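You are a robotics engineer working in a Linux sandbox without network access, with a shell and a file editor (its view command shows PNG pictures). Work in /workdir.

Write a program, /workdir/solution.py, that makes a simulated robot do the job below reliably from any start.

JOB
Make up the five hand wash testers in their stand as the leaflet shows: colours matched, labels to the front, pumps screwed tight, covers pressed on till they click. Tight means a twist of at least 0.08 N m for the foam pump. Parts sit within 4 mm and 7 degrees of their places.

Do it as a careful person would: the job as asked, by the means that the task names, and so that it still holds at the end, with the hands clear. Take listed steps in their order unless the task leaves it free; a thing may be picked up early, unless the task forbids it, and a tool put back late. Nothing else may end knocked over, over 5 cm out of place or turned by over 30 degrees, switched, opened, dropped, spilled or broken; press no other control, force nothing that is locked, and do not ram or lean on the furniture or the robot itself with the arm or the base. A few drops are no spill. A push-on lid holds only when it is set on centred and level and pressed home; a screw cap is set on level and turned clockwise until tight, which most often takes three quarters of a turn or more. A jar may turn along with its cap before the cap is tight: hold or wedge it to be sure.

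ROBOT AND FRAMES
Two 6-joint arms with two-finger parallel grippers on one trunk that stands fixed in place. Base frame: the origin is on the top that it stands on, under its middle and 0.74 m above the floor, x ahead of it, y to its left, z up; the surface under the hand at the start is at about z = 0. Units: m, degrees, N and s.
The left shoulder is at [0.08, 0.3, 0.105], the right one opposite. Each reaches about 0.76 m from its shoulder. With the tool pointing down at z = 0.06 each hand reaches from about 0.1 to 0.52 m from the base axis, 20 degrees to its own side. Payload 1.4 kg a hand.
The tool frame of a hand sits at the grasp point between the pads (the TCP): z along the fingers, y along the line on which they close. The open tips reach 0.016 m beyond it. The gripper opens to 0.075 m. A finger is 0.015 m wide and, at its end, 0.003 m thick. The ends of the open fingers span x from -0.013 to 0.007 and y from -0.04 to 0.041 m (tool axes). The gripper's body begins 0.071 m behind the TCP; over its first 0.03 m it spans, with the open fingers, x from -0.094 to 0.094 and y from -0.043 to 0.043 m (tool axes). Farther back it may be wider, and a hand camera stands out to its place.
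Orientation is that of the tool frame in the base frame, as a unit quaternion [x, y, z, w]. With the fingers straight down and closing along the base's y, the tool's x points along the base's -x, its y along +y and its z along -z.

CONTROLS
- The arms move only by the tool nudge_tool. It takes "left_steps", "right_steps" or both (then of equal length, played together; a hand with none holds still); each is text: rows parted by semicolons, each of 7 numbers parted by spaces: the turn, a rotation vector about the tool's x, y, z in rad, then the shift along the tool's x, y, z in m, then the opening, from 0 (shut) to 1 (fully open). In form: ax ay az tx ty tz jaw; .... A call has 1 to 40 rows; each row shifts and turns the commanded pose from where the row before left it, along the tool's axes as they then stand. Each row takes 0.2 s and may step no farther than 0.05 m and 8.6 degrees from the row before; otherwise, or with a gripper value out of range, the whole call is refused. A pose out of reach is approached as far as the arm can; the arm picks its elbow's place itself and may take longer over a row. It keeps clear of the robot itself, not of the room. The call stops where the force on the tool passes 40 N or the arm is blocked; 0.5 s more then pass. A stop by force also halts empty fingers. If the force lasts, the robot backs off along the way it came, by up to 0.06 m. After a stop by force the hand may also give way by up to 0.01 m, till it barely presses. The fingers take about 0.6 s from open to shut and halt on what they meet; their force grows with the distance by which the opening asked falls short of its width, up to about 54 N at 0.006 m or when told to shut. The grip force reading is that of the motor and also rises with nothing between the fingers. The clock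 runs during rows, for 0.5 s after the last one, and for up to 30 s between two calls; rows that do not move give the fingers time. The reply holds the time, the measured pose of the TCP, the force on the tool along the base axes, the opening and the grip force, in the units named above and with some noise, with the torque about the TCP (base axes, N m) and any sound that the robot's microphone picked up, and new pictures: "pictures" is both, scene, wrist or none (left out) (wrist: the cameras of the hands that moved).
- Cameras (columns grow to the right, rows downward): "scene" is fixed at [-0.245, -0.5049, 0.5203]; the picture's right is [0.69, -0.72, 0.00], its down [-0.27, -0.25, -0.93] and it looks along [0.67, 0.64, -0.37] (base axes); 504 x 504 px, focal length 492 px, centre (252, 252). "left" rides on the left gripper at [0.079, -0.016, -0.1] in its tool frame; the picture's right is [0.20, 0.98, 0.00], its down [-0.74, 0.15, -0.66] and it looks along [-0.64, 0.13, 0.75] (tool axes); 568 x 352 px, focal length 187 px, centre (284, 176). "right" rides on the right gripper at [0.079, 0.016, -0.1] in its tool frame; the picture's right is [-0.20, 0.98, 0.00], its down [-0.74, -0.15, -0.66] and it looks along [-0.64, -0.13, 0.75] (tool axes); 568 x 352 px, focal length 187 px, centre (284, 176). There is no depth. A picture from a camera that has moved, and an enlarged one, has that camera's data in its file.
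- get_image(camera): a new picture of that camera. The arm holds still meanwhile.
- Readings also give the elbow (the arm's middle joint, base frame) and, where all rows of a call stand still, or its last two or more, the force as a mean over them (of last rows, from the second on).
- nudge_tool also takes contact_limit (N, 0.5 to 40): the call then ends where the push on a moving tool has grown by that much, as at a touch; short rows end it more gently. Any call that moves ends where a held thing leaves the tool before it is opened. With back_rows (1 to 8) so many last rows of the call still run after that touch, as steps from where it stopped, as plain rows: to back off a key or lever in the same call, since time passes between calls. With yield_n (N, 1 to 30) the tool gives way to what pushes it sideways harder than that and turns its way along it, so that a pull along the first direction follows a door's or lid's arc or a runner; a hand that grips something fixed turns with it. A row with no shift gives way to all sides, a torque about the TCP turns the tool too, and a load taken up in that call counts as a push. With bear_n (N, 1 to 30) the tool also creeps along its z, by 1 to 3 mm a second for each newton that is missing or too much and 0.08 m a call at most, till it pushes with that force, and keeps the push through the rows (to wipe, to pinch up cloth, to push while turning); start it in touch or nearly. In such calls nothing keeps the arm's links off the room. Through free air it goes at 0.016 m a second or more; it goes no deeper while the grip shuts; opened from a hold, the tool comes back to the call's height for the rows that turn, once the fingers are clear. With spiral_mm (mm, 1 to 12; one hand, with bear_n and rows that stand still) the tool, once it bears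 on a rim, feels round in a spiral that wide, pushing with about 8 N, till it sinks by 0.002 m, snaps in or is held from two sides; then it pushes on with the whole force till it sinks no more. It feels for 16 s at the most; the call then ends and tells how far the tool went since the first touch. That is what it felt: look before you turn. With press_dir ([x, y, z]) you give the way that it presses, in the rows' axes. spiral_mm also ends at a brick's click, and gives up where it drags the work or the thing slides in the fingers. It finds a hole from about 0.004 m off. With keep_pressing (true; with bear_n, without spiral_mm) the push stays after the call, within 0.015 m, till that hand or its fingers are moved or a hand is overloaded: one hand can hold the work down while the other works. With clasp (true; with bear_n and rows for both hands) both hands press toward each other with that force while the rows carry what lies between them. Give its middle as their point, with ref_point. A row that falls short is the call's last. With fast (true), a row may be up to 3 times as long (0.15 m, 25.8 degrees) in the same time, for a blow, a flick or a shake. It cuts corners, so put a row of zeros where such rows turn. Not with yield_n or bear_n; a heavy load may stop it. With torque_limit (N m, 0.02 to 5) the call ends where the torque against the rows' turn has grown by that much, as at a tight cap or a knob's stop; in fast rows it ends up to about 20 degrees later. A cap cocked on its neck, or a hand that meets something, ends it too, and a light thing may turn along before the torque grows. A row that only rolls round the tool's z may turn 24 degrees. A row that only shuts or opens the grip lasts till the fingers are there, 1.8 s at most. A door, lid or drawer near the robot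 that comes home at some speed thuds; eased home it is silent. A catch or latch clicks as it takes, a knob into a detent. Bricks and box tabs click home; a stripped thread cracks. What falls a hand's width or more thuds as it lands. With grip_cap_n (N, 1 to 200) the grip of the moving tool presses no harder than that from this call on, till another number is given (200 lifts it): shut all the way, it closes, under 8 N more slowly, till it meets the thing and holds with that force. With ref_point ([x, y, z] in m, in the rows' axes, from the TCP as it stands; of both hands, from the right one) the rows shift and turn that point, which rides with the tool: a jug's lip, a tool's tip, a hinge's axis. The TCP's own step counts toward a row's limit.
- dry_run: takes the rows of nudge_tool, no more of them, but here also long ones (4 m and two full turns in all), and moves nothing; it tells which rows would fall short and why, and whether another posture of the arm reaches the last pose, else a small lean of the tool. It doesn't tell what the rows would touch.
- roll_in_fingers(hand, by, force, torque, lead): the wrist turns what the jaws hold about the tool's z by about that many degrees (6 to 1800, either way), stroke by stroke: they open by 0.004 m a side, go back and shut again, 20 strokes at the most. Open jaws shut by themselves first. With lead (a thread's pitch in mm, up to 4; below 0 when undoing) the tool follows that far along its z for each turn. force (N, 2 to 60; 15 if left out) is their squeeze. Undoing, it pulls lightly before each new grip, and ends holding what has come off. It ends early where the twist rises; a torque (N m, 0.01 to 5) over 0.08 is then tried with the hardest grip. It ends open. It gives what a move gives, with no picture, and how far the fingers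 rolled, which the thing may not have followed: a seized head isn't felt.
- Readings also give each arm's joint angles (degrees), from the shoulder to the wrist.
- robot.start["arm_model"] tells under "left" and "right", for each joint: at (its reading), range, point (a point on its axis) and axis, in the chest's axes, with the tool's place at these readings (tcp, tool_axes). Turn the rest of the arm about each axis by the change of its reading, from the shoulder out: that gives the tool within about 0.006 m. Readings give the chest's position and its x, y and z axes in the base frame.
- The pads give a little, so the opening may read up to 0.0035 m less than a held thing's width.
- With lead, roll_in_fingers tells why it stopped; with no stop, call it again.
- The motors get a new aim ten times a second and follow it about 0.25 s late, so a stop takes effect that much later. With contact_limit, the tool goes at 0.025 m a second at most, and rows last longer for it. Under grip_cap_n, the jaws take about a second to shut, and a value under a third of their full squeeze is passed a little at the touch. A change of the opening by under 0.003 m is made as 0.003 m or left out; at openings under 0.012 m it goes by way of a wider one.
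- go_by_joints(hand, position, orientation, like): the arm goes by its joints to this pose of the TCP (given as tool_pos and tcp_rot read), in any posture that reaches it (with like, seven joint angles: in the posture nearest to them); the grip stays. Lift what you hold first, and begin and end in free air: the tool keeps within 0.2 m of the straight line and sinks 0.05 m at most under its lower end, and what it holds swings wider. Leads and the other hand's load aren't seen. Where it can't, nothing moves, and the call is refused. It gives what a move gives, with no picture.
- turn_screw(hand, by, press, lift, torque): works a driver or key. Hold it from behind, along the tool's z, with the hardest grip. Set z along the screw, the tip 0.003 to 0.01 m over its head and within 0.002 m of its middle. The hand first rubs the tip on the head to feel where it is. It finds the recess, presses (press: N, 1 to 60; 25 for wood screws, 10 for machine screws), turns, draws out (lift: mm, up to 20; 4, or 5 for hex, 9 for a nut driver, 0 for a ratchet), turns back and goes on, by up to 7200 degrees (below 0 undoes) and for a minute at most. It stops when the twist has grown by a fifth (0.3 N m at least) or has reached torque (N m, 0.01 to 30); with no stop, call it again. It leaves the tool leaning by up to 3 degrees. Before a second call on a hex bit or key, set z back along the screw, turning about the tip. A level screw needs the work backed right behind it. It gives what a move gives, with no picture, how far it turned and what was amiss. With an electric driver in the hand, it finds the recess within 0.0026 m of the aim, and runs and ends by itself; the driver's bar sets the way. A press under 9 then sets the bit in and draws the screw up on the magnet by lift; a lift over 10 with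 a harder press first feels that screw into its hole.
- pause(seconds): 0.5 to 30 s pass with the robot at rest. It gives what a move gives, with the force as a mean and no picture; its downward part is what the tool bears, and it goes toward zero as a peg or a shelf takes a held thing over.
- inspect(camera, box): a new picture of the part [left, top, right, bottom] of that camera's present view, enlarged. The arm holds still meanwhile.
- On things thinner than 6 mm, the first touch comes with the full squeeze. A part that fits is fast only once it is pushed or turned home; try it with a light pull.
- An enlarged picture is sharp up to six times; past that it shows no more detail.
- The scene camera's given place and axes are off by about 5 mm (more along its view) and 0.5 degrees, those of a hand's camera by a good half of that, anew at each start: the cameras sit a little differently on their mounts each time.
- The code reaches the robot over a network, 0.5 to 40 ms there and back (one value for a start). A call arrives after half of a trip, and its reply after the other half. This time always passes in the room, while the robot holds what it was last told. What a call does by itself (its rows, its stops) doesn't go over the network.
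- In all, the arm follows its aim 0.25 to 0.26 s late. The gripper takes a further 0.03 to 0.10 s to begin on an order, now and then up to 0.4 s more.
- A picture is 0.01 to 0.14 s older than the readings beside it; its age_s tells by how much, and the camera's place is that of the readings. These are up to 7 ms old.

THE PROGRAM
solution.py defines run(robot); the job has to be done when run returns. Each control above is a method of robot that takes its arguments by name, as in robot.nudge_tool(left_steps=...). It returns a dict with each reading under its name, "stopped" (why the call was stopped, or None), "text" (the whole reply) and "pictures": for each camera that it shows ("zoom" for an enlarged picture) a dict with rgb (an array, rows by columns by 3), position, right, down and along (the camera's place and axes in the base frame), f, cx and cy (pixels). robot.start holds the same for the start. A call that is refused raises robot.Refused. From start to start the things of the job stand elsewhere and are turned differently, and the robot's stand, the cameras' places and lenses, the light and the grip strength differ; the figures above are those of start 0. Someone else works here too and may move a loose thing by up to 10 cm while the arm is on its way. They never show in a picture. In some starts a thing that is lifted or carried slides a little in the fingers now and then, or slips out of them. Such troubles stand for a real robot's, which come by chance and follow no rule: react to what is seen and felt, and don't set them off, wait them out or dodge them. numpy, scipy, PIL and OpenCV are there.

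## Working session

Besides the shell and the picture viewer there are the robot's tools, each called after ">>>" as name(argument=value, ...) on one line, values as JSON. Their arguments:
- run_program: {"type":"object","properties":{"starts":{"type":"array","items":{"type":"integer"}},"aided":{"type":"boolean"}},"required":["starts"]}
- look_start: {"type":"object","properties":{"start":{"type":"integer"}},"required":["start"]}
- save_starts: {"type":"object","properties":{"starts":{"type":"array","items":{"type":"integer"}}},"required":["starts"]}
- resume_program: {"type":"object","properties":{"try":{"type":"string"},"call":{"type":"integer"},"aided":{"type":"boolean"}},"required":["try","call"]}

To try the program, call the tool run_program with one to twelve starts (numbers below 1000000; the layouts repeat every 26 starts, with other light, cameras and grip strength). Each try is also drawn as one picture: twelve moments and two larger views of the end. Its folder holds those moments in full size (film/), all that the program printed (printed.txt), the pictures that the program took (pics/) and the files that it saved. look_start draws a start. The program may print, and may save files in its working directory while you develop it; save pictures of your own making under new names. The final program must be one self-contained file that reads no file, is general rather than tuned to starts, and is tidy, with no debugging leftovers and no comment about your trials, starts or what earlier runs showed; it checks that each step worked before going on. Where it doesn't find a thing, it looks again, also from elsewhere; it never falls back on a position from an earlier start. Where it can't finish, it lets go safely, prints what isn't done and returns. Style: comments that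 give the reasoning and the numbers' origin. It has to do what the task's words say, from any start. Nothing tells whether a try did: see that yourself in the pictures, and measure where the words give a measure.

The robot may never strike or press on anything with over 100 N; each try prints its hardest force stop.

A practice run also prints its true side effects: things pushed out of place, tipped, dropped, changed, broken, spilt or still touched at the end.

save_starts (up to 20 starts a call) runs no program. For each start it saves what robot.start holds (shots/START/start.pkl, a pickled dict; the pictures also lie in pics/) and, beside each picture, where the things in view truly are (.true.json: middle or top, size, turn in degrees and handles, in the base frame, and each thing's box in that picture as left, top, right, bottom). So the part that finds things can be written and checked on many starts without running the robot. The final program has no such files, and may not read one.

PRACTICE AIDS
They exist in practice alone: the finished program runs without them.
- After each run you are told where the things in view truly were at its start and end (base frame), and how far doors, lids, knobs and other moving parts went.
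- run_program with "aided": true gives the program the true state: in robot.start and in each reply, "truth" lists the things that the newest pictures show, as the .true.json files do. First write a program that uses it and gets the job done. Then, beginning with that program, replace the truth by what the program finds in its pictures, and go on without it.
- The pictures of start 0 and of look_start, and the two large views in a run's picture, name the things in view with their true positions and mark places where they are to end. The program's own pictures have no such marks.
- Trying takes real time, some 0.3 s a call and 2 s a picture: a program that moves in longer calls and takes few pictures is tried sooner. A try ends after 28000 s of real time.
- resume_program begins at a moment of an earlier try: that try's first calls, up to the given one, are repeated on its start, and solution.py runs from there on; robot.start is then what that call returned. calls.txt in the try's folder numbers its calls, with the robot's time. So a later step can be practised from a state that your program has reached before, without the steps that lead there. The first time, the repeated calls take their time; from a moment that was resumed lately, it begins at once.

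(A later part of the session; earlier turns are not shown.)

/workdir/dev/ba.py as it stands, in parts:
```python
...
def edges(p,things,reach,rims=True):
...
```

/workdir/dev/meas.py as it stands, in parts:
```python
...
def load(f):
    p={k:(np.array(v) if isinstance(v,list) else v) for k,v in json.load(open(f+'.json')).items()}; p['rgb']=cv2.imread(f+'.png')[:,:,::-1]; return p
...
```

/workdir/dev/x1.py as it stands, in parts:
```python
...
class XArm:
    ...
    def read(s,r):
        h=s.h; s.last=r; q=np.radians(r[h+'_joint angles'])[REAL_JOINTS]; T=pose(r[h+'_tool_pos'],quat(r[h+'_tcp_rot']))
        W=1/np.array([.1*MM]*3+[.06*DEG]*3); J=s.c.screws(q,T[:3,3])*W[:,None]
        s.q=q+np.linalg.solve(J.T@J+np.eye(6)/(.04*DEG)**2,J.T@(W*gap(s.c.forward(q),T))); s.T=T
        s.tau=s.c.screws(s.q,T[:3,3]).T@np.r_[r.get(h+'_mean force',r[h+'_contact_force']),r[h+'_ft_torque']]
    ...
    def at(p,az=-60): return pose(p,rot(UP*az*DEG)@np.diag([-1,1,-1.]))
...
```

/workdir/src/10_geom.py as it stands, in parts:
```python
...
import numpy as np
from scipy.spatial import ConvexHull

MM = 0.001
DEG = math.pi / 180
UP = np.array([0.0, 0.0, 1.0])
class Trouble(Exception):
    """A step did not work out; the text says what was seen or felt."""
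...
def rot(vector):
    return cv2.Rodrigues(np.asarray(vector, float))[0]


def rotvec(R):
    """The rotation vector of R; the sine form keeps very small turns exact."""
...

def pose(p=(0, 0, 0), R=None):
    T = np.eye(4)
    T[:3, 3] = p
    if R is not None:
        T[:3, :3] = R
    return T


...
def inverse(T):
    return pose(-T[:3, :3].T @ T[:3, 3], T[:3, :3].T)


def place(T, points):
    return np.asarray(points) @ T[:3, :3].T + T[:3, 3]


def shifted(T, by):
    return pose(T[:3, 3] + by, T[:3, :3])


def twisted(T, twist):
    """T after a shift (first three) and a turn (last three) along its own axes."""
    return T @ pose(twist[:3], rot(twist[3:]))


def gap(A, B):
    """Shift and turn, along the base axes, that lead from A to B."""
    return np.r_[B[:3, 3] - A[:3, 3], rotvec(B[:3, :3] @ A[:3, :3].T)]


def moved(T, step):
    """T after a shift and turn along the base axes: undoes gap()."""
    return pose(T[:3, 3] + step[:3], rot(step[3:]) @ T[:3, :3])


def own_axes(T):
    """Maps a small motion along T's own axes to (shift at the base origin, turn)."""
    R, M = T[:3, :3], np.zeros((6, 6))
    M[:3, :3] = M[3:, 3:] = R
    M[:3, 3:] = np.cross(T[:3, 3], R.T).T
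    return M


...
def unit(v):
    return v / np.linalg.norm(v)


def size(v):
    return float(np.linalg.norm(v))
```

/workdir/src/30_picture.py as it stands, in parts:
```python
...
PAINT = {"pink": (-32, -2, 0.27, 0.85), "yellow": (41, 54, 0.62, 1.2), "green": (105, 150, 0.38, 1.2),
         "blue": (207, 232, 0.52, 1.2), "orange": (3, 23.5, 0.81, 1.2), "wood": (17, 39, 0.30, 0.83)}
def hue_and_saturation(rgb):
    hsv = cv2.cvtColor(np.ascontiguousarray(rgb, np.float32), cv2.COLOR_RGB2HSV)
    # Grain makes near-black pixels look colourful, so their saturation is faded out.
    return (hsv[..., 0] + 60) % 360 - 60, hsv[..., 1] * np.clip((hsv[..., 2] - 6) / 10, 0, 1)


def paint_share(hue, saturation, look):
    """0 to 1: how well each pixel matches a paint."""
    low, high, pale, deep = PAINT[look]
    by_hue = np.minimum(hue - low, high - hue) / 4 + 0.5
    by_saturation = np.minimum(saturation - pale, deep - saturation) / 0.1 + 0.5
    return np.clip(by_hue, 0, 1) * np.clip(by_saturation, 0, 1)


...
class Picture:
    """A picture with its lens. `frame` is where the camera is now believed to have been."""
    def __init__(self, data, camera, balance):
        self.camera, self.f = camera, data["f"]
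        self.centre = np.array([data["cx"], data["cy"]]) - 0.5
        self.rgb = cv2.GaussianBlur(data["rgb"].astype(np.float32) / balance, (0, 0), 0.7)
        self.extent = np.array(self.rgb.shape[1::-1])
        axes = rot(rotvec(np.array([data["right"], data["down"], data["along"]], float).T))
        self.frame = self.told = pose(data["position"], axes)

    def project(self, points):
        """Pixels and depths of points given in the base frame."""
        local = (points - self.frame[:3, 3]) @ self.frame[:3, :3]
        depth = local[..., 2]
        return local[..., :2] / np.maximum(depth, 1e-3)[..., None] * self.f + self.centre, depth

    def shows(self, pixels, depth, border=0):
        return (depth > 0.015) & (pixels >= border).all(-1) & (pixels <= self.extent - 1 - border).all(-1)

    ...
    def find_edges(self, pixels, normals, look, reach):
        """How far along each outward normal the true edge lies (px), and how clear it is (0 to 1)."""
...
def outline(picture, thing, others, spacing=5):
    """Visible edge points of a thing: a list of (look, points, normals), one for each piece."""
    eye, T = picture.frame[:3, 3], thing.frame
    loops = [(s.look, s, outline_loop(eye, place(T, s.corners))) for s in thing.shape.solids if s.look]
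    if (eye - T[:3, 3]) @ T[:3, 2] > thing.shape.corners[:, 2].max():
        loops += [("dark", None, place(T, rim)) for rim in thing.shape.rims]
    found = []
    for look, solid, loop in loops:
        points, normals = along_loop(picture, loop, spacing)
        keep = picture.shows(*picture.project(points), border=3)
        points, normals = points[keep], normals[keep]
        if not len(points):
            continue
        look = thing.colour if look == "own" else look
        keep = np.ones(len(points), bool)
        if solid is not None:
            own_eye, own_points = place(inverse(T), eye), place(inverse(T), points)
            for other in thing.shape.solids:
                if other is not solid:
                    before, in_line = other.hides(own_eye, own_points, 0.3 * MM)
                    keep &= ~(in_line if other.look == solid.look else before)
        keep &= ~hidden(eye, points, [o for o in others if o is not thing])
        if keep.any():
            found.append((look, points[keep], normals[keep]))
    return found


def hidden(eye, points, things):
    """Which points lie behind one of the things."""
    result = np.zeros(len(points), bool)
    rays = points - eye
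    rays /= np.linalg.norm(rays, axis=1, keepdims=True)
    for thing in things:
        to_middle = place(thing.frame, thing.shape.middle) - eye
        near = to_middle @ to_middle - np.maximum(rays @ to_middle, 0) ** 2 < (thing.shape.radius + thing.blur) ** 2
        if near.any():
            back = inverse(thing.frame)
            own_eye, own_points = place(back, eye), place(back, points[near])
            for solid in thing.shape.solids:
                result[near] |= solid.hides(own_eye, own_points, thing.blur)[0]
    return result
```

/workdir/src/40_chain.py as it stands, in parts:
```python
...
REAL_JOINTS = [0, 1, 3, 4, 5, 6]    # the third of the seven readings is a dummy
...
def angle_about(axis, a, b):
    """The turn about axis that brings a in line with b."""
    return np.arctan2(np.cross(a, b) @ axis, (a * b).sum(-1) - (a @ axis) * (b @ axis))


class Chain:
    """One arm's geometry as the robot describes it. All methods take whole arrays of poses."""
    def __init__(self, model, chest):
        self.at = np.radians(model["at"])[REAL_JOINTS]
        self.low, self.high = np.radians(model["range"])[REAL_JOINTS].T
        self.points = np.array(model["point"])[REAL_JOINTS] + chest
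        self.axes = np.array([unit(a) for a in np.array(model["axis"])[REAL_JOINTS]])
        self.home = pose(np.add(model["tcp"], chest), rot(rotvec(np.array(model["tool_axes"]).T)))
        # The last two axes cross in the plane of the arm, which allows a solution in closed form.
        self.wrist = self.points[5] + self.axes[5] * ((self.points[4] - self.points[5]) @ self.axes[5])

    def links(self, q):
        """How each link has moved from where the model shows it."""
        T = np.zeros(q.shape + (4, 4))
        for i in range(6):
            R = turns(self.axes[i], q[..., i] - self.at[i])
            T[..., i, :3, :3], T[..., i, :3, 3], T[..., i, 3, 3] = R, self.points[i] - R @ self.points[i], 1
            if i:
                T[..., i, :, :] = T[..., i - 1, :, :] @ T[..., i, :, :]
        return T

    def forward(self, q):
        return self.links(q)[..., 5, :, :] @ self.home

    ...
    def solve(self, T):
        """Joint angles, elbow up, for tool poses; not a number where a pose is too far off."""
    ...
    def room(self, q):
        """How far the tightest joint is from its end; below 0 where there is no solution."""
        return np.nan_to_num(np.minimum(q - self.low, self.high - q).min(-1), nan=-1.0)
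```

View /workdir/dev/m.png

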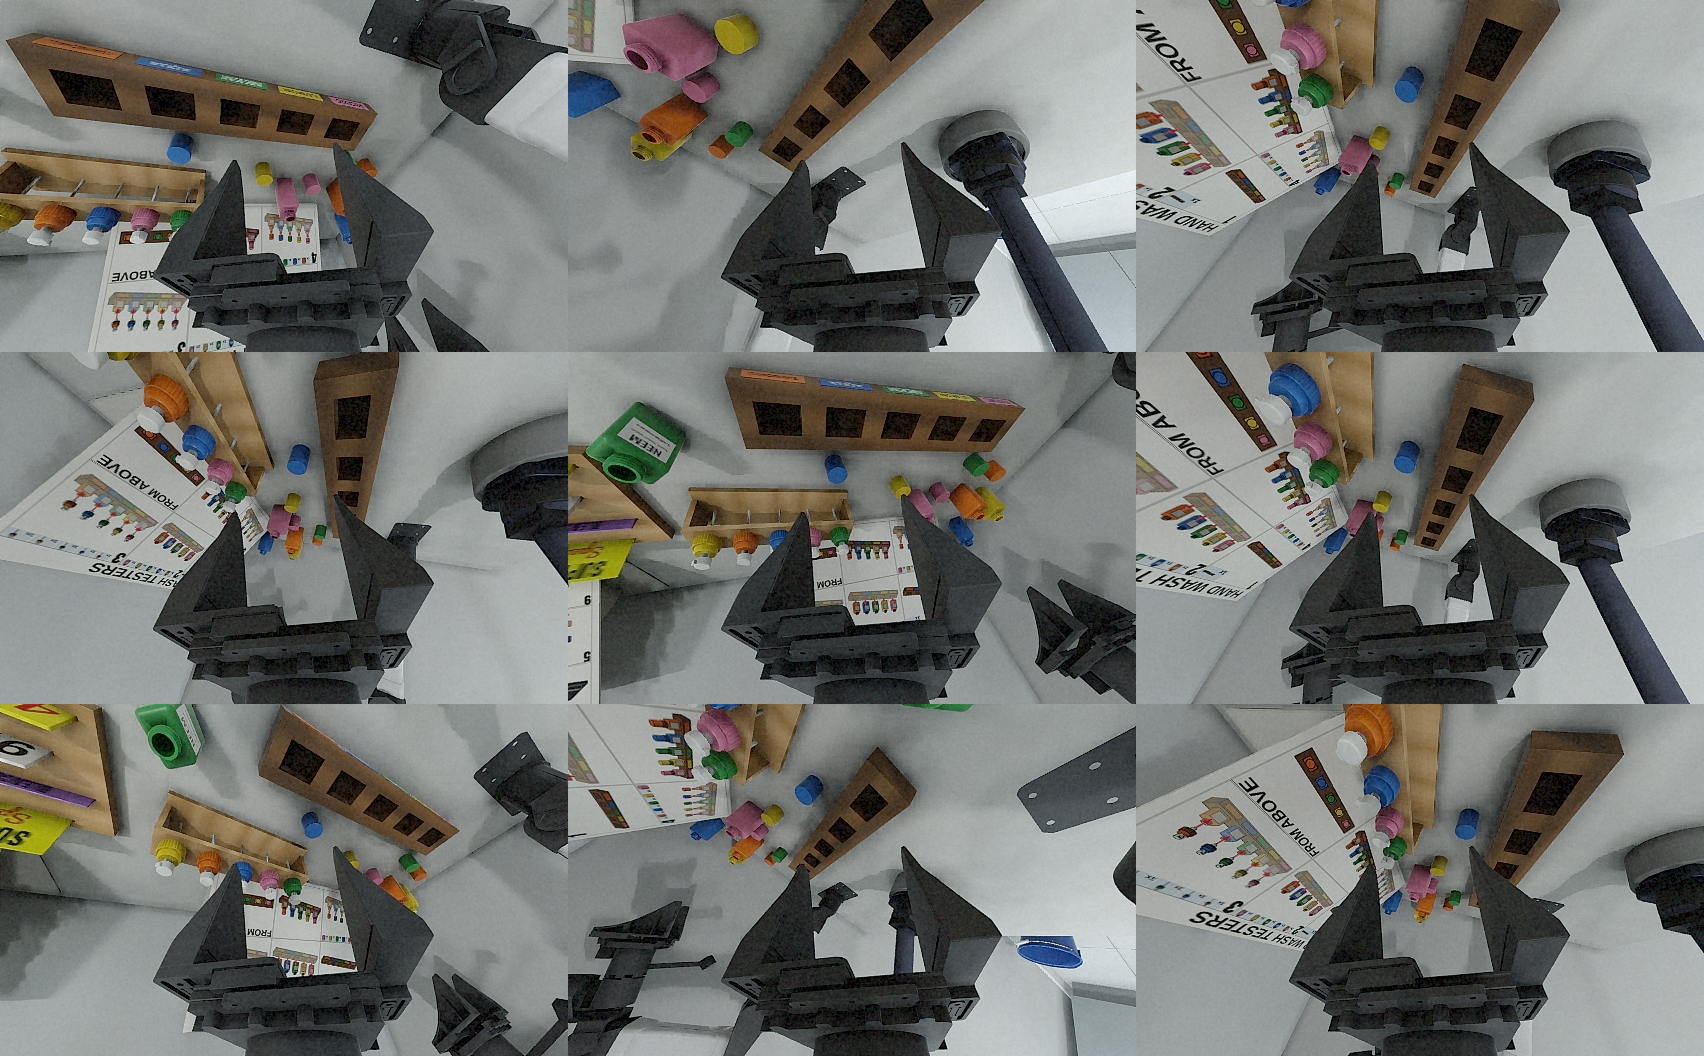

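```bash
cd /workdir && df -h . | tail -1; cat > dev/t12.py <<'E'
exec(open('/workdir/dev/ba.py').read()); exec(open('/workdir/src/40_chain.py').read()); exec(open('/workdir/dev/x1.py').read().split('def run')[0])
np.set_printoptions(precision=2,suppress=True,linewidth=160)
for st in (3,6):
  s,log=pickle.load(open(f'runs/006_start{st}/log.pkl','rb'))
  class R: start=s
  for h in('left','right'):
    a=XArm(R,h); A=[];B=[];C=[]
    for hh,pc,Rc,r in log:
        if hh!=h: continue
        a.read(r); p=Picture(r['pictures'][h],h,1); q0=np.radians(r[h+'_joint angles'])[REAL_JOINTS]
        f=lambda T:np.r_[T[:3,3]/MM,rotvec(T[:3,:3])/DEG]
        A.append(f(inverse(a.T)@p.told));B.append(f(inverse(a.c.forward(a.q))@p.told));C.append(f(inverse(a.c.forward(q0))@a.T))
    print(st,h,'tcp->cam',np.mean(A,0),np.std(A,0),'\n  fk(q)->cam sd',np.std(B,0),'fk(read q)->tcp',np.mean(C,0),np.std(C,0))
print(r['text'][:900])
E
python3 dev/t12.py; cat runs/009_start8/calls.txt | head -3 | cut -c1-300
```

```text
/dev/vda        252G  1.7G   80G   3% /
3 left tcp->cam [  78.97  -16.24 -100.88  -34.36  -27.92   74.75] [0.28 0.4  0.12 0.06 0.05 0.03] 
  fk(q)->cam sd [0.25 0.31 0.11 0.08 0.03 0.03] fk(read q)->tcp [-0.08 -0.07 -0.01  0.    0.01  0.  ] [0.22 0.27 0.19 0.05 0.05 0.06]
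3 right tcp->cam [ 78.71  16.26 -98.92 -29.55 -36.32  96.81] [0.2  0.25 0.15 0.06 0.06 0.06] 
  fk(q)->cam sd [0.17 0.2  0.12 0.04 0.05 0.04] fk(read q)->tcp [ 0.15 -0.05 -0.08 -0.01  0.04  0.  ] [0.19 0.19 0.21 0.06 0.07 0.07]
6 left tcp->cam [  79.09  -16.2  -101.16  -34.35  -27.95   74.65] [0.33 0.41 0.16 0.07 0.05 0.05] 
  fk(q)->cam sd [0.33 0.49 0.14 0.03 0.03 0.04] fk(read q)->tcp [ 0.03  0.1   0.09 -0.01  0.    0.  ] [0.17 0.19 0.22 0.06 0.08 0.05]
6 right tcp->cam [ 78.57  16.36 -98.6  -29.53 -36.19  96.8 ] [0.26 0.23 0.23 0.05 0.04 0.05] 
  fk(q)->cam sd [0.2  0.19 0.19 0.03 0.02 0.04] fk(read q)->tcp [-0.05 -0.03  0.03  0.02  0.01  0.02] [0.21 0.21 0.18 0.04 0.05 0.05]
time: 98.0
left_tool_pos: [0.3584, 0.3312, 0.2496]
left_tcp_rot: [-0.003, 0.965, 0.003, 0.261]
left_contact_force: [0.1, 0.0, 0.9]
left_ft_torque: [-0.03, -0.01, 0.04]
left_width: 0.075
left_grip_force: 0.0
left_joint angles: [-6.8, -6.4, 0.0, 83.9, 72.3, 87.0, -5.6]
left_elbow: [0.0512, 0.2991, 0.367]
right_tool_pos: [0.2488, -0.1211, 0.1562]
right_tcp_rot: [-0.675, 0.689, -0.065, 0.256]
right_contact_force: [-0.3, -1.8, -1.4]
right_ft_torque: [0.04, 0.03, -0.01]
right_width: 0.075
right_grip_force: 0.1
right_joint angles: [57.5, -20.8, 0.0, 118.9, 54.1, 103.5, -34.7]
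right_elbow: [0.0201, -0.3619, 0.3521]
right joints allow a turn about the tool's z of: [170.0, -80.0]
chest position: [-0.0, -0.0001, 0.105]
chest axes: [[1.0, 0.0, 0.0], [0.0, 1.0, 0.0], [0.0, 0.0, 1.0]]
1 1.1 s nudge_tool
2 4.4 s nudge_tool
3 5.7 s nudge_tool
```

```bash
cd /workdir && cat > src/20_shapes.py <<'E'
# ---------------------------------------------------------------- shapes
# Sizes in mm, measured in enlarged pictures. Each thing's frame is at the middle of its foot.

def ring(z, half_x, half_y=None, corner=None, n=8):
    """Points round a rounded rectangle, or a circle if only a radius is given."""
    half_y = half_x if half_y is None else half_y
    corner = half_x if corner is None else corner
    a = (np.arange(4 * n) + 0.5) * math.pi / (2 * n)
    c, s = np.cos(a), np.sin(a)
    x = np.sign(c) * (half_x - corner) + corner * c
    y = np.sign(s) * (half_y - corner) + corner * s
    return np.c_[x, y, np.full(4 * n, z)] * MM


class Solid:
    """A convex piece. Its corners give its outline, its faces tell what it hides.

    `look` names what its edge is told by: "own" paint, "wood", "white", "dark", or None for no edge.
    """

    def __init__(self, look, corners, coarse=None, rounding=0.0):
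        self.look, self.corners, self.rounding = look, corners, rounding
        self.coarse = corners if coarse is None else coarse
        faces = ConvexHull(self.coarse).equations
        self.faces = faces[np.unique(np.round(faces, 4), axis=0, return_index=True)[1]]
        self.centre, self.half = (corners.max(0) + corners.min(0)) / 2, np.ptp(corners, axis=0) / 2

    def hides(self, eye, points, margin):
        """Which lines of sight meet the piece, grown by margin: before their points, and at all."""
        normals = self.faces[:, :3]
        at_eye = normals @ eye + self.faces[:, 3] - margin
        rate = (points - eye) @ normals.T
        cross = -at_eye / np.where(np.abs(rate) < 1e-12, 1e-12, rate)
        enter = np.where(rate < 0, cross, 0).max(1)
        leave = np.where(rate >= 0, cross, np.inf).min(1)
        return (enter < leave) & (enter < 1), enter < leave

    def distance(self, points):
        """Signed distance from the upright, round-cornered box that encloses the piece."""
        x, y, z = (np.abs(points - self.centre) - self.half).T
        x, y = x + self.rounding, y + self.rounding
        side = np.hypot(np.maximum(x, 0), np.maximum(y, 0)) + np.minimum(np.maximum(x, y), 0) - self.rounding
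        return np.hypot(np.maximum(side, 0), np.maximum(z, 0)) + np.minimum(np.maximum(side, z), 0)


def turned(look, *rings, at=(0, 0, 0)):
    fine, coarse = (np.vstack([ring(*r, n=n) for r in rings]) + np.multiply(at, MM) for n in (8, 3))
    return Solid(look, fine, coarse, max(r[-1] for r in rings if r[1] == max(w[1] for w in rings)) * MM)


def block(look, x, y, z):
    return Solid(look, np.array([(a, b, c) for a in x for b in y for c in z]) * MM)


class Shape:
    """Convex pieces, and the rims of holes, which look darker inside."""

    def __init__(self, solids, rims=()):
        self.solids, self.rims = solids, rims
        self.corners = np.vstack([s.coarse for s in solids])
        self.low, self.high = self.corners.min(0), self.corners.max(0)
        self.middle = (self.low + self.high) / 2
        self.radius = np.linalg.norm(self.corners - self.middle, axis=1).max()


# The leaflet's order of the pockets, from the left for someone who faces the tags. The tags are on
# the stand's -y face, and a bottle's label is on its own -y face.
COLOURS = ("pink", "yellow", "green", "blue", "orange")
POCKET_X = dict(zip(COLOURS, np.arange(-2, 3) * 76 * MM))
STAND_TOP, POCKET_FLOOR = 34 * MM, 6 * MM
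STAND = Shape([block("wood", (-195, 195), (-34.8, 34.8), (0, 34))],
              [np.array([(x + a * 23.8 * MM, b * 16.8 * MM, STAND_TOP) for a, b in ((1, 1), (-1, 1), (-1, -1), (1, -1))])
               for x in POCKET_X.values()])
RACK = Shape([block("wood", (-130, 130), (-38, 38), (0, 6)), block("wood", (-130, 130), (-22, 22), (6, 71))])
RACK_PITCH = 50 * MM
BOTTLE = Shape([turned("own", (0, 20.3, 13.2, 2.4), (2, 22.4, 15.3, 3.4), (70.5, 22.4, 15.3, 3.4),
                       (72.7, 20.4, 13.3, 2.4), (74, 11.5)),
                turned("own", (72, 11.5), (85.5, 11.5), (86.5, 10.8))], [ring(86.5, 8.4)])
# From the tip up: tube, chamber, collar, the tier that takes the cover, stem and head.
PUMP = Shape([turned(None, (0, 2), (42, 2)), turned(None, (40, 2), (46, 6), (57.5, 6)),
              turned("own", (57.5, 16.2), (58.5, 16.7), (72.3, 16.7), (73.3, 16)),
              turned("own", (72.3, 13.3), (80.6, 13.3), (82.1, 12.1)),
              turned(None, (82.1, 5), (90.6, 5)), turned("white", (90.6, 9), (100.6, 9), (101.6, 8))])
COVER = Shape([turned("own", (0, 15.5), (33.5, 15.5), (34.2, 14.8))])

# The hand, in the tool frame. A finger's pad lies in y = 0: rows of z, its back edge's x, its thickness.
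FINGER = np.array([(14.5, -6.1, 1.75), (-14, -27.5, 7.1), (-37, -43.3, 16.9), (-57, -90, 23), (-74, -90, 25)])
FINGER_FRONT = 7.0
HAND = Shape([block(None, (-95, 7), (-48, 48), (-110, -70)), turned(None, (-175, 30), (-94, 30), at=(-44, 0, 0))])
LENS = Shape([block(None, (-16, 16), (-16, 16), (-30, 2))])
FULL_OPENING = 0.075


def finger_shape(side):
    cuts = [[(x, side * y, z) for x, y in ((FINGER_FRONT, 0), (FINGER_FRONT, thick), (back, 0), (back, 1.75))]
            for z, back, thick in FINGER]
    return Shape([Solid(look, np.array(a + b) * MM) for look, a, b in zip(("dark", "dark", None, None), cuts, cuts[1:])])


def hand_balls(opening, lens):
    """Balls (x, y, z, radius) that fill the hand, for measuring how near it comes to things."""
    balls = []
    for z, count in ((13, 2), (7, 3), (0, 3), (-8, 3), (-17, 4), (-28, 4), (-42, 4), (-60, 5)):
        back, thick = (np.interp(-z, -FINGER[:, 0], column) for column in FINGER[:, 1:].T)
        radius = max(thick / 2, 2.0)
        balls += [(x, side * (opening / MM + thick) / 2, z, radius) for side in (1, -1)
                  for x in np.linspace(back + radius, FINGER_FRONT - radius, count)]
    balls += [(x, y, -86, 16) for x in (-82, -56, -30, -6) for y in (-33, 0, 33)]
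    balls += [(-44, 0, -120, 34), (-44, 0, -160, 38), (20, 0, -120, 12), (55, lens[1] / MM / 2, -118, 12)]
    balls += [(*(lens / MM + (9, 0, -12)), 20)]
    return np.array(balls) * MM
E
cat > src/50_belief.py <<'E'
# ---------------------------------------------------------------- what is believed

class Thing:
    """Something with a place. It rides on its parent: a hand, the stand, a bottle or nothing."""

    def __init__(self, shape, state=None, parent=None, colour=None, name=None):
        self.shape, self.state, self.parent, self.colour, self.name = shape, state, parent, colour, name
        self.slot = None

    @property
    def frame(self):
        return self.state if self.parent is None else self.parent.frame @ self.state

    def adjust(self, state, step):
        self.state = twisted(state, step)

    def motion(self, n):
        """How it moves (shift at the base origin, turn) with each of the filter's n numbers."""
        M = np.zeros((6, n)) if self.parent is None else self.parent.motion(n)
        if self.slot is not None:
            M[:, self.slot] = own_axes(self.frame)
        return M


class Belief:
    """One Kalman filter over all that is known only roughly: cameras, joints and things.

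    The readings are degrees off and the pockets leave under a millimetre, so every picture is used to
    correct the arm that took it as well as the things that it shows.
    """

    def __init__(self):
        self.P, self.members = np.zeros((0, 0)), []

    def admit(self, member, sigmas):
        member.slot = slice(len(self.P), len(self.P) + len(sigmas))
        self.P = block_diag(self.P, np.diag(np.square(sigmas)))
        self.members.append(member)
        return member

    def put(self, thing, frame, parent=None):
        """Starts a thing afresh at a place; doubt() then says how well that is known."""
        thing.parent, thing.state = parent, frame if parent is None else inverse(parent.frame) @ frame
        self.P[thing.slot, :] = self.P[:, thing.slot] = 0

    def doubt(self, thing, shift_mm, turn_deg, axes=None):
        """Adds doubt along and about the axes of the frame `axes`; by default upright ones at its middle."""
        T = thing.frame
        axes = pose(place(T, thing.shape.middle)) if axes is None else axes
        sigmas = np.r_[np.multiply(shift_mm, MM), np.multiply(turn_deg, DEG)]
        M = np.linalg.solve(own_axes(T), own_axes(axes)) * sigmas
        self.P[thing.slot, thing.slot] += M @ M.T

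    def save(self):
        return self.P.copy(), [(m, m.state, getattr(m, "parent", None)) for m in self.members]

    def restore(self, saved):
        self.P = saved[0].copy()
        for member, state, parent in saved[1]:
            member.parent = parent
            member.adjust(state, np.zeros(member.slot.stop - member.slot.start))

    def fit(self, pictures, things, blockers):
        """Moves the belief until the things' outlines lie on the pictures' edges.

        Returns for each thing how many outline points should show, and at how many an edge was found.
        """
        n, before = len(self.P), [m.state for m in self.members]
        total, first_reach, dropped, P = np.zeros(n), {}, set(), self.P
        for narrowing in (1, 0.45, 0.2, 0):
            groups = []
            for picture in pictures:
                lens = picture.follow_camera(n)
                for thing in things:
                    group = Edges(picture, thing, blockers, thing.motion(n) - lens)
                    if len(group.pull):
                        key = (picture, thing)
                        group.search(max(3, round(narrowing * first_reach.setdefault(key, group.spread(self.P)))))
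                        group.used = key not in dropped
                        groups.append(group)
            step = np.zeros(n)
            for patience in (3, 1.5, 1, 1):
                A, b = np.zeros((n, n)), np.zeros(n)
                for group in groups:
                    if group.used:
                        weighted = group.pull.T * group.weights(step, patience)
                        A += group.motion.T @ (weighted @ group.pull) @ group.motion
                        b += group.motion.T @ (weighted @ group.offset)
                P = np.linalg.solve(np.eye(n) + self.P @ A, self.P)
                step = P @ (b + A @ total) - total
            total += step
            for member, state in zip(self.members, before):
                member.adjust(state, total[member.slot])
            # What still finds few edges is elsewhere or hidden, and must not pull at the rest.
            if narrowing < 0.3:
                dropped = {(g.picture, g.thing) for g in groups if g.matched(step).mean() < 0.3}
        self.P = (P + P.T) / 2
        for picture in pictures:
            picture.follow_camera(n)
        support = {thing: np.zeros(2) for thing in things}
        for group in groups:
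            support[group.thing] += len(group.pull), group.matched(step).sum()
        return support


class Edges:
    """One thing's outline in one picture, and the edges found near it."""

    def __init__(self, picture, thing, blockers, motion):
        self.picture, self.thing, self.motion = picture, thing, motion
        self.pieces = outline(picture, thing, [b for b in blockers if b is not picture.camera])
        points = np.vstack([np.zeros((0, 3))] + [piece[1] for piece in self.pieces])
        normals = np.vstack([np.zeros((0, 2))] + [piece[2] for piece in self.pieces])
        pixels, depth = picture.project(points)
        along = np.c_[normals * picture.f, -((pixels - picture.centre) * normals).sum(1)] / depth[:, None]
        along = along @ picture.frame[:3, :3].T
        self.pull = np.c_[along, np.cross(points, along)]
        # Edges are found to 0.35 px and the shapes are good to 0.2 mm.
        self.noise = np.hypot(0.35, (0.2 * MM + picture.unsure) * picture.f / depth)

    def spread(self, P):
        """How far from the outline (px) its edges may lie, by what is not yet known."""
        variance = ((self.pull @ (self.motion @ P @ self.motion.T)) * self.pull).sum(1)
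        return min(2.5 * math.sqrt(np.percentile(variance + self.noise ** 2, 75)) + 2, 40)

    def search(self, reach):
        found = [self.picture.find_edges(self.picture.project(points)[0], normals, look, reach)
                 for look, points, normals in self.pieces]
        self.reach = reach
        self.offset, clear = (np.concatenate(column) for column in zip(*found))
        self.clear = clear > 0.35

    def misfit(self, step):
        return np.abs(self.offset - self.pull @ (self.motion @ step))

    def weights(self, step, patience):
        scale = patience * np.maximum(1.5 * self.noise, self.reach / 6)
        # Neighbouring points err alike, so a whole outline counts as some 25 measurements.
        return self.clear / (1 + (self.misfit(step) / scale) ** 2) ** 2 / self.noise ** 2 * min(1, 25 / len(self.noise))

    def matched(self, step):
        return self.clear & (self.misfit(step) < 2.5 * self.noise)
E
python3 - <<'E'
import re
p='/workdir/src/10_geom.py'; s=open(p).read()
s=s.replace("from scipy.spatial import ConvexHull","from scipy.linalg import block_diag\nfrom scipy.spatial import ConvexHull")
s=s.replace('''def pose(p=''','''def from_quaternion(xyzw):
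    sine = size(xyzw[:3])
    return rot(np.multiply(xyzw[:3], 2 * math.atan2(sine, xyzw[3]) / max(sine, 1e-9)))


def pose(p=''')
open(p,'w').write(s)
p='/workdir/src/30_picture.py'; s=open(p).read()
s=s.replace('''        self.frame = self.told = pose(data["position"], axes)
''','''        self.frame = pose(data["position"], axes)
        self.unsure, self.shares = 0.0, {}

    def follow_camera(self, n):
        """Takes the camera's newest place, unless it has moved on; tells how the filter moves the picture."""
        if self.unsure:
            return np.zeros((6, n))
        self.frame = self.camera.frame
        return self.camera.motion(n)

    def share(self, look):
        if not self.shares:
            hue, saturation = hue_and_saturation(self.rgb)
            self.shares = {name: paint_share(hue, saturation, name) for name in PAINT}
        return self.shares[look]
''')
s=s.replace('''def hidden(eye, points, things):
    """Which points lie behind one of the things."""''','''def hidden(eye, points, things, blur=1.5 * MM):
    """Which points lie behind one of the things, or within blur of that."""''').replace("thing.blur","blur")
s=s.replace("thing.shape.corners[:, 2].max()","thing.shape.high[2]")
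open(p,'w').write(s)
E
python3 - <<'E'
import pickle,numpy as np
for f in ('10_geom','40_chain'): exec(open(f'/workdir/src/{f}.py').read())
s=pickle.load(open('/workdir/shots/0/start.pkl','rb')); c=Chain(s['arm_model']['left'],np.array(s['chest position']))
u,f=c.points[2]-c.points[1],c.points[3]-c.points[2]
print(np.degrees(c.at[2]-angle_about(c.axes[1],u,f)),size(u),size(f))
E
```

```text
13.742253447148089 0.26405550552866724 0.2522508671937522
```

```bash
cd /workdir && python3 - <<'E'
p='/workdir/src/10_geom.py'; s=open(p).read()
s=s.replace('''def shifted(T, by):
    return pose(T[:3, 3] + by, T[:3, :3])
''','''def shifted(T, by):
    """A pose, or an array of poses, moved along the base axes."""
    result = np.array(T)
    result[..., :3, 3] += by
    return result
''')
open(p,'w').write(s)
p='/workdir/src/40_chain.py'; s=open(p).read()
s=s.replace('''    def links(self, q):''','''        # A straight elbow and a wrist turned square to the arm lose a freedom: keep well short of both.
        straight = self.at[2] - angle_about(self.axes[1], *np.diff(self.points[1:4], axis=0))
        self.low[2] = straight + 15 * DEG
        self.low[4] += 12 * DEG
        self.high[4] -= 12 * DEG

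    def links(self, q):''').replace("@ self.axes[5])\n\n        # A straight","@ self.axes[5])\n        # A straight")
open(p,'w').write(s)
E
cat > src/60_arm.py <<'E'
# ---------------------------------------------------------------- an arm

# Measured on the arms, shoulder to wrist: the joints' springs (N m / rad), how far friction leaves each
# short of its aim, and the play between its motor, which is read, and its link.
STIFFNESS = np.array([80.0, 80.0, 80.0, 10.0, 10.0, 10.0])
DEADBAND = np.array([0.25, 0.55, 0.57, 0.6, 0.4, 0.42]) * DEG
PLAY = np.array([0.15, 0.05, 0.04, 0.04, 0.12, 0.09]) * DEG
# How far the readings are off for good, and how far that wanders with the posture.
OFFSET = np.array([0.8, 0.8, 0.8, 3.5, 3.5, 3.5]) * DEG
SLACK = np.array([0.1, 0.1, 0.1, 0.18, 0.18, 0.18]) * DEG
ROW_SHIFT, ROW_TURN = 0.03, 6.5 * DEG    # a row may take 0.05 m and 8.6 degrees; the rest is for the lead


class Stopped(Trouble):
    """The robot ended a move early."""


class Arm:
    """One arm. The poses it is given and tells are true ones, as far as the filter knows them.

    Its state in the filter: six joint offsets, six slacks that fade as it moves, and a shift.
    """

    def __init__(self, robot, side, belief, lens_frame):
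        self.robot, self.side, self.belief = robot, side, belief
        self.chain = Chain(robot.start["arm_model"][side], np.array(robot.start["chest position"]))
        self.state, self.q, self.play = np.zeros(15), self.chain.at.copy(), np.zeros(6)
        self.lead = {1: DEADBAND.copy(), -1: DEADBAND.copy()}
        self.opening, self.held = FULL_OPENING, None
        belief.admit(self, np.r_[OFFSET, SLACK, [3 * MM] * 3])
        self.fingers = [Thing(finger_shape(s), parent=self) for s in (1, -1)]
        self.limbs = [self.limb(k) for k in (1, 2, 3)]
        self.read(robot.start)
        self.aim = self.q - self.strain()
        self.lens = belief.admit(Thing(LENS, inverse(self.frame) @ lens_frame, self), [2.5 * MM] * 3 + [0.3 * DEG] * 3)
        self.body = self.fingers + self.limbs + [self.lens, Thing(HAND, np.eye(4), self)]

    def limb(self, k):
        """The link after joint k as a rod, 45 mm in radius."""
        a, b = self.chain.points[k:k + 2]
        limb = Thing(Shape([turned(None, (-40, 45), (size(b - a) / MM + 40, 45))]))
        across = np.cross(UP, unit(b - a))
        limb.link, limb.home = k, pose(a, rot(unit(across) * math.acos(unit(b - a)[2])))
        return limb

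    # ---- where it is

    def adjust(self, state, step):
        self.state = state + step
        self.offsets = self.state[:6] + self.state[6:12]
        self.angles = self.q + self.offsets - PLAY * self.play
        # Whatever the offsets, the hand starts within millimetres of where it is read.
        at_start = self.chain.forward(self.chain.at + self.state[:6])[:3, 3]
        self.shift = self.state[12:] + self.chain.home[:3, 3] - at_start
        self.frame, self.rates = shifted(self.chain.forward(self.angles), self.shift), None

    def motion(self, n):
        if self.rates is None:
            screws = self.chain.screws(self.angles, -self.shift)
            at_start = self.chain.screws(self.chain.at + self.state[:6], self.chain.home[:3, 3])
            self.rates = np.hstack([screws - np.eye(6, 3) @ at_start[:3], screws, np.eye(6, 3)])
        M = np.zeros((6, n))
        M[:, self.slot] = self.rates
        return M

    def read(self, reply):
        self.reply = reply
        # The angles come rounded to 0.1 degrees; the pose, good to 0.1 mm, sharpens them.
        q = np.radians(self.reading("joint angles"))[REAL_JOINTS]
        told = pose(self.reading("tool_pos"), from_quaternion(self.reading("tcp_rot")))
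        weight = 1 / np.array([0.1 * MM] * 3 + [0.06 * DEG] * 3)
        J = self.chain.screws(q, told[:3, 3]) * weight[:, None]
        q += np.linalg.solve(J.T @ J + np.eye(6) / (0.04 * DEG) ** 2, J.T @ (weight * gap(self.chain.forward(q), told)))
        turn, self.q = q - self.q, q
        self.play = np.clip(self.play + turn / (0.25 * DEG), -1, 1)
        keep = 0.98 * np.exp(-np.abs(turn).sum() / (40 * DEG) - np.minimum(np.abs(turn) / (3 * DEG), 0.1))
        slack, P = np.arange(6, 12) + self.slot.start, self.belief.P
        P[slack, :] *= keep[:, None]
        P[:, slack] *= keep
        P[slack, slack] += SLACK ** 2 * (1 - keep ** 2)
        self.adjust(self.state * np.r_[np.ones(6), keep, np.ones(3)], 0)
        self.width = self.reading("width")
        for finger, side in zip(self.fingers, (1, -1)):
            finger.state = pose((0, side * self.width / 2, 0))
        links = self.chain.links(self.angles)
        for limb in self.limbs:
            limb.state = shifted(links[limb.link] @ limb.home, self.shift)

    def reading(self, name):
        return self.reply[f"{self.side}_{name}"]

    def strain(self):
        """How far each joint's spring is wound from its aim, by the force reading."""
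        wrench = np.r_[self.reading("contact_force"), self.reading("ft_torque")]
        return self.chain.screws(self.q, self.chain.forward(self.q)[:3, 3]).T @ wrench / STIFFNESS

    def solve(self, T):
        """The readings at which the hand truly has these poses."""
        return self.chain.solve(shifted(T, -self.shift)) - self.offsets

    def forward(self, q):
        return shifted(self.chain.forward(q + self.offsets), self.shift)

    # ---- how it moves

    def send(self, aims, **options):
        """Plays one row for each set of joint aims."""
        for first in range(0, len(aims), 40):
            poses = self.chain.forward(np.vstack([self.aim, aims[first:first + 40]]))
            steps = np.linalg.inv(poses[:-1]) @ poses[1:]
            rows = "; ".join(" ".join(f"{v:.6f}" for v in (*rotvec(D[:3, :3]), *D[:3, 3], self.opening / FULL_OPENING))
                             for D in steps)
            self.read(self.robot.nudge_tool(**{f"{self.side}_steps": rows}, **options))
            self.aim = aims[first:first + 40][-1]
            if self.reply["stopped"]:
                self.aim = self.q - self.strain()
                raise Stopped(f"the {self.side} arm stopped: {self.reply['stopped']}")

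    def rows(self, path, pace):
        """A path through joint readings, cut into rows of even speed."""
        fine = np.vstack([np.linspace(a, b, 8, endpoint=False) for a, b in zip(path, path[1:])] + [path[-1]])
        poses = self.chain.forward(fine)
        shift = np.linalg.norm(np.diff(poses[:, :3, 3], axis=0), axis=1) / ROW_SHIFT
        turn = np.linalg.norm(np.diff(poses[:, :3, :3], axis=0), axis=(1, 2)) / math.sqrt(2) / ROW_TURN
        run = np.r_[0, np.cumsum(np.maximum(shift, turn))] / pace
        marks = np.linspace(0, run[-1], math.ceil(run[-1] + 1e-6) + 1)
        return np.array([np.interp(marks, run, joint) for joint in fine.T]).T

    def follow(self, path, pace=1.0, free=True):
        """Runs along joint readings, each aim leading by the joint's deadband, and rests without strain.

        In free air, what the joints then miss by corrects their leads.
        """
        rows = self.rows(np.vstack([self.q, path]), pace)
        if self.chain.room(rows[1:]).min() < -1 * DEG:
            raise Trouble(f"a pose is out of the {self.side} arm's reach")
        way = np.clip(np.diff(rows, axis=0) / (0.04 * DEG), -1, 1)
        aims = rows[1:] + way * np.where(way > 0, self.lead[1], self.lead[-1])
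        self.send(np.clip(np.vstack([aims, aims[-1], aims[-1], rows[-1]]), self.chain.low, self.chain.high))
        if free:
            for sign, lead in self.lead.items():
                lead += 0.7 * sign * (rows[-1] - self.q) * (way[-1] == sign)
                np.clip(lead, 0.2 * DEADBAND, 2.5 * DEADBAND, out=lead)

    def line(self, goal, pace=1.0, free=True):
        """Goes straight to a pose."""
        step = gap(self.frame, goal)
        shares = np.linspace(0, 1, 2 + int(size(step[:3]) / (10 * MM) + size(step[3:]) / (4 * DEG)))[1:]
        path = self.solve(np.array([moved(self.frame, step * share) for share in shares]))
        if np.isnan(path).any():
            raise Trouble(f"a pose is out of the {self.side} arm's reach")
        # A motor has to cross its play before the link follows.
        way = np.clip((path[-1] + self.offsets - self.angles) / (0.04 * DEG), -1, 1)
        self.follow(path + PLAY * np.where(np.abs(way) == 1, way, self.play), pace, free)

    def settle(self, goal, tolerance, point=(0, 0, 0)):
        """Corrects until a point (tool frame) is within the tolerance of where the goal puts it."""
        for _ in range(5):
            miss = size(place(goal, point) - place(self.frame, point)) + 0.02 * size(gap(self.frame, goal)[3:])
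            if miss < tolerance:
                break
            self.line(goal)

    def jaws(self, opening, force=None):
        """Opens or shuts at rest; the fingers need about a second."""
        self.opening = opening
        self.send(np.tile(self.aim, (5, 1)), **({"grip_cap_n": force} if force else {}))
E
cat > dev/build.py <<'E'
# python3 dev/build.py [extra files...]: src/*.py (+ dev files for practice) -> solution.py
import glob,sys
parts=[open(f).read().strip('\n') for f in sorted(glob.glob('/workdir/src/*.py'))+sys.argv[1:]]
open('/workdir/solution.py','w').write('\n\n\n'.join(parts)+'\n')
E
cat > dev/x2.py <<'E'
import pickle
def run(robot):
    rng=np.random.default_rng(0); B=Belief(); a=Arm(robot,'left',B,Picture(robot.start['pictures']['left'],None,1).frame)
    np.set_printoptions(precision=2,suppress=True,linewidth=160)
    def at(p,az=-60,t=15): return pose(p,rot(UP*az*DEG)@rot((0,-t*DEG,0))@np.diag([-1,1,-1.]))
    print('start strain',a.strain()/DEG,'pics',list(a.reply['pictures']))
    a.line(at([.36,.29,.19],0,20)); print('pics',list(a.reply['pictures']),'aim err',(a.aim-a.q+a.strain())/DEG)
    T0=at([.27,.1,.17],-45); a.follow([a.solve(T0)]); print('aim err',(a.aim-a.q+a.strain())/DEG)
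    E=[];S=[]
    for i in range(14):
        T=moved(T0,np.r_[rng.normal(0,2*MM,3),rng.normal(0,.3*DEG,3)]); e=[]
        for k in range(4):
            a.line(T); e.append(size(gap(a.frame,T)[:3])/MM); S.append((a.aim-a.q+a.strain())/DEG)
        E.append(e)
    print(np.array(E).T, a.lead[1]/DEG,a.lead[-1]/DEG); print('aim err mean',np.mean(S,0),np.std(S,0))
    F=a.chain.forward(a.q); v=rotvec(F[:3,:3]); qq=list(np.r_[unit(v)*math.sin(size(v)/2),math.cos(size(v)/2)])
    try:
        q0=a.q; r=robot.go_by_joints(hand='left',position=list(F[:3,3]),orientation=qq); print(r['text'][:200],r['stopped']); a.read(r); a.aim=q0; print('moved',(a.q-q0)/DEG)
    except robot.Refused as e: print('refused',e)
    E=[];S=[]
    for i in range(10):
        T=moved(T0,np.r_[rng.normal(0,2*MM,3),rng.normal(0,.3*DEG,3)]); e=[]
        for k in range(4):
            a.line(T); e.append(size(gap(a.frame,T)[:3])/MM); S.append((a.aim-a.q+a.strain())/DEG)
        E.append(e)
    print(np.array(E).T, a.lead[1]/DEG,a.lead[-1]/DEG); print('aim err mean',np.mean(S,0),np.std(S,0))
    print(robot.dry_run(left_steps='0 0 0 0 0 0 1')['text'])
    print(a.reply['time'])
E
python3 dev/build.py dev/x2.py && python3 -c "import solution"
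```

```text
(no output)
```

>>> run_program(starts=[3], aided=true)

```text
start 3: the program ran to its end; ended at 133 s after 100 calls; force stops 0; side effects: none; picture: runs/010_start3/film.png
truly, at the start (base frame, m): tester stand middle [0.196, 0.067, 0.017], turned -90.0 degrees; tester bottle middle [0.361, 0.172, 0.044], turned -175.0 degrees; tester bottle middle [0.366, 0.368, 0.044], turned 177.0 degrees; tester bottle middle [0.222, -0.221, 0.044], turned -145.0 degrees; tester bottle middle [0.48, 0.376, 0.044], turned -154.0 degrees; tester bottle middle [0.352, 0.299, 0.044], turned 166.0 degrees; foam pump middle [0.364, -0.059, 0.065], turned -95.0 degrees; pump cover middle [0.339, 0.227, 0.017], turned 108.0 degrees; foam pump middle [0.352, -0.208, 0.065], turned -44.0 degrees; pump cover middle [0.317, 0.121, 0.017], turned 86.0 degrees; foam pump middle [0.368, -0.009, 0.065], turned 5.0 degrees; pump cover middle [0.27, 0.272, 0.017], turned 85.0 degrees; foam pump middle [0.36, -0.109, 0.065], turned 55.0 degrees; pump cover middle [0.273, -0.012, 0.017], turned 125.0 degrees; foam pump middle [0.356, -0.159, 0.065], turned 105.0 degrees; pump cover middle [0.286, 0.333, 0.017], turned 76.0 degrees
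truly, at the end (base frame, m): tester stand middle [0.196, 0.067, 0.017], turned -90.0 degrees; tester bottle middle [0.361, 0.172, 0.044], turned -175.0 degrees; tester bottle middle [0.366, 0.368, 0.044], turned 177.0 degrees; tester bottle middle [0.222, -0.221, 0.044], turned -145.0 degrees; tester bottle middle [0.48, 0.376, 0.044], turned -154.0 degrees; tester bottle middle [0.352, 0.299, 0.044], turned 166.0 degrees; foam pump middle [0.364, -0.059, 0.065], turned -95.0 degrees; pump cover middle [0.339, 0.227, 0.017], turned 108.0 degrees; foam pump middle [0.352, -0.208, 0.065], turned -44.0 degrees; pump cover middle [0.317, 0.121, 0.017], turned 86.0 degrees; foam pump middle [0.368, -0.009, 0.065], turned 5.0 degrees; pump cover middle [0.27, 0.272, 0.017], turned 85.0 degrees; foam pump middle [0.36, -0.109, 0.065], turned 55.0 degrees; pump cover middle [0.273, -0.012, 0.017], turned 125.0 degrees; foam pump middle [0.356, -0.159, 0.065], turned 105.0 degrees; pump cover middle [0.286, 0.333, 0.017], turned 76.0 degrees
start strain [ 0.15  0.15  0.06 -0.26 -0.62  0.1 ] pics ['scene', 'right', 'left']
pics [] aim err [-0.02 -0.19 -0.33  0.31  1.1  -0.23]
aim err [ 0.19 -0.44  0.16 -0.89  0.72 -0.25]
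[[0.91 1.   1.53 1.26 1.02 1.06 1.89 0.93 0.48 1.8  1.57 0.36 0.92 0.97]
 [1.4  0.49 0.53 0.65 0.9  0.42 0.39 0.99 0.22 1.21 0.27 1.45 0.96 0.36]
 [1.68 0.96 0.18 0.88 0.7  0.42 1.2  0.94 1.5  0.56 0.33 1.03 0.59 0.24]
 [0.92 0.86 1.38 1.53 0.6  0.58 0.63 0.79 1.48 0.78 1.   2.19 0.77 0.19]] [0.54 0.48 0.81 0.67 1.   0.56] [0.33 0.87 0.12 0.37 0.08 0.41]
aim err mean [-0.01  0.12  0.23  0.91  0.27 -0.05] [0.15 0.22 0.48 2.45 0.54 0.25]
time: 79.7
left_tool_pos: [0.2701, 0.1045, 0.1703]
left_tcp_rot: [0.384, 0.914, -0.051, 0.122]
left_contact_force: [0.3, -0.2, 0.2]
left_ft_torque: [0.0, -0.04, 0.02]
left_width: 0.075
left_grip_force None
moved [-0.04 -0.    0.02  0.01  0.   -0.08]
[[1.34 3.4  0.5  1.66 1.28 1.04 0.93 1.53 1.16 0.99]
 [1.79 1.04 1.16 1.14 0.28 0.96 1.9  0.37 1.35 0.92]
 [0.83 0.86 1.12 1.28 1.45 0.93 0.64 0.76 1.28 3.39]
 [0.76 1.43 1.37 0.48 0.53 0.57 0.73 1.04 0.67 1.01]] [0.53 0.55 0.11 0.71 0.47 0.57] [0.47 0.91 0.82 0.5  0.38 0.38]
aim err mean [-0.04 -0.02 -0.16 -0.69  0.09 -0.02] [0.13 0.19 0.36 1.82 0.54 0.23]
every row is in reach
132.6
```

```bash
cd /workdir && cat > dev/x3.py <<'E'
import pickle
def run(robot):
    rng=np.random.default_rng(0); B=Belief(); a=Arm(robot,'left',B,Picture(robot.start['pictures']['left'],None,1).frame)
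    def at(p,az=-60,t=15): return pose(p,rot(UP*az*DEG)@rot((0,-t*DEG,0))@np.diag([-1,1,-1.]))
    a.line(at([.36,.29,.19],0,20)); T0=at([.27,.1,.17],-45,25); q0=a.solve(T0); a.follow([q0]); L=[]
    F=a.chain.forward(q0); v=rotvec(F[:3,:3]); qq=list(np.r_[unit(v)*math.sin(size(v)/2),math.cos(size(v)/2)])
    a.read(robot.go_by_joints(hand='left',position=list(F[:3,3]),orientation=qq)); a.aim=q0
    def go(tag,aims): a.send(q0+np.array(aims)[:,None]*DEG*np.ones(6)); L.append((tag,aims[-1],(a.q-q0)/DEG,a.strain()/DEG,a.reply['time']))
    for x in list(np.arange(1,13)*.1)+list(1.2-np.arange(1,21)*.1): go('stair',[x])
    for k in range(4): go('wait',[-.8]*10)
    for k in range(3): go('step',[1.5]); go('hold',[1.5]*4); go('step',[-1.5]); go('hold',[-1.5]*4)
    for k in range(2):
        go('dither',[1.5,-1.3,1.1,-.9,.7,-.5,.3,0]); go('step',[3])
        go('dither2',[1.5,1.5,-1.3,-1.3,1.1,1.1,-.9,-.9,.7,.7,-.5,-.5,.3,.3,0]); go('step',[-3])
    pickle.dump((q0,L),open('log.pkl','wb'))
E
python3 dev/build.py dev/x3.py
```

```text
(no output)
```

>>> run_program(starts=[3], aided=true)

```text
start 3: the program crashed; ended at 41 s after 42 calls; force stops 0; side effects: none; picture: runs/011_start3/film.png
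truly, at the start (base frame, m): tester stand middle [0.196, 0.067, 0.017], turned -90.0 degrees; tester bottle middle [0.361, 0.172, 0.044], turned -175.0 degrees; tester bottle middle [0.366, 0.368, 0.044], turned 177.0 degrees; tester bottle middle [0.222, -0.221, 0.044], turned -145.0 degrees; tester bottle middle [0.48, 0.376, 0.044], turned -154.0 degrees; tester bottle middle [0.352, 0.299, 0.044], turned 166.0 degrees; foam pump middle [0.364, -0.059, 0.065], turned -95.0 degrees; pump cover middle [0.339, 0.227, 0.017], turned 108.0 degrees; foam pump middle [0.352, -0.208, 0.065], turned -44.0 degrees; pump cover middle [0.317, 0.121, 0.017], turned 86.0 degrees; foam pump middle [0.368, -0.009, 0.065], turned 5.0 degrees; pump cover middle [0.27, 0.272, 0.017], turned 85.0 degrees; foam pump middle [0.36, -0.109, 0.065], turned 55.0 degrees; pump cover middle [0.273, -0.012, 0.017], turned 125.0 degrees; foam pump middle [0.356, -0.159, 0.065], turned 105.0 degrees; pump cover middle [0.286, 0.333, 0.017], turned 76.0 degrees
truly, at the end (base frame, m): tester stand middle [0.196, 0.067, 0.017], turned -90.0 degrees; tester bottle middle [0.361, 0.172, 0.044], turned -175.0 degrees; tester bottle middle [0.366, 0.368, 0.044], turned 177.0 degrees; tester bottle middle [0.222, -0.221, 0.044], turned -145.0 degrees; tester bottle middle [0.48, 0.376, 0.044], turned -154.0 degrees; tester bottle middle [0.352, 0.299, 0.044], turned 166.0 degrees; foam pump middle [0.364, -0.059, 0.065], turned -95.0 degrees; pump cover middle [0.339, 0.227, 0.017], turned 108.0 degrees; foam pump middle [0.352, -0.208, 0.065], turned -44.0 degrees; pump cover middle [0.317, 0.121, 0.017], turned 86.0 degrees; foam pump middle [0.368, -0.009, 0.065], turned 5.0 degrees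; pump cover middle [0.27, 0.272, 0.017], turned 85.0 degrees; foam pump middle [0.36, -0.109, 0.065], turned 55.0 degrees; pump cover middle [0.273, -0.012, 0.017], turned 125.0 degrees; foam pump middle [0.356, -0.159, 0.065], turned 105.0 degrees; pump cover middle [0.286, 0.333, 0.017], turned 76.0 degrees
Traceback (most recent call last):
  File "solution.py", line 803, in run
    for k in range(3): go('step',[1.5]); go('hold',[1.5]*4); go('step',[-1.5]); go('hold',[-1.5]*4)
                                                             ~~^^^^^^^^^^^^^^^
  File "solution.py", line 800, in go
    def go(tag,aims): a.send(q0+np.array(aims)[:,None]*DEG*np.ones(6)); L.append((tag,aims[-1],(a.q-q0)/DEG,a.strain()/DEG,a.reply['time']))
                      ~~~~~~^^^^^^^^^^^^^^^^^^^^^^^^^^^^^^^^^^^^^^^^^^
  File "solution.py", line 736, in send
    self.read(self.robot.nudge_tool(**{f"{self.side}_steps": rows}, **options))
              ~~~~~~~~~~~~~~~~~~~~~^^^^^^^^^^^^^^^^^^^^^^^^^^^^^^^^^^^^^^^^^^^
Refused: row 1 steps farther than a row can; nothing moved
```

```bash
cd /workdir && python3 - <<'E'
import pickle,numpy as np
np.set_printoptions(precision=2,suppress=True,linewidth=160,formatter={'float':lambda v:'%5.2f'%v})
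q0,L=pickle.load(open('runs/011_start3/log.pkl','rb')); print(np.degrees(q0))
for t,x,q,s,tm in L: print('%-7s %5.2f'%(t,x),q,s)
E
```

```text
Traceback (most recent call last):
  File "<stdin>", line 3, in <module>
FileNotFoundError: [Errno 2] No such file or directory: 'runs/011_start3/log.pkl'
```

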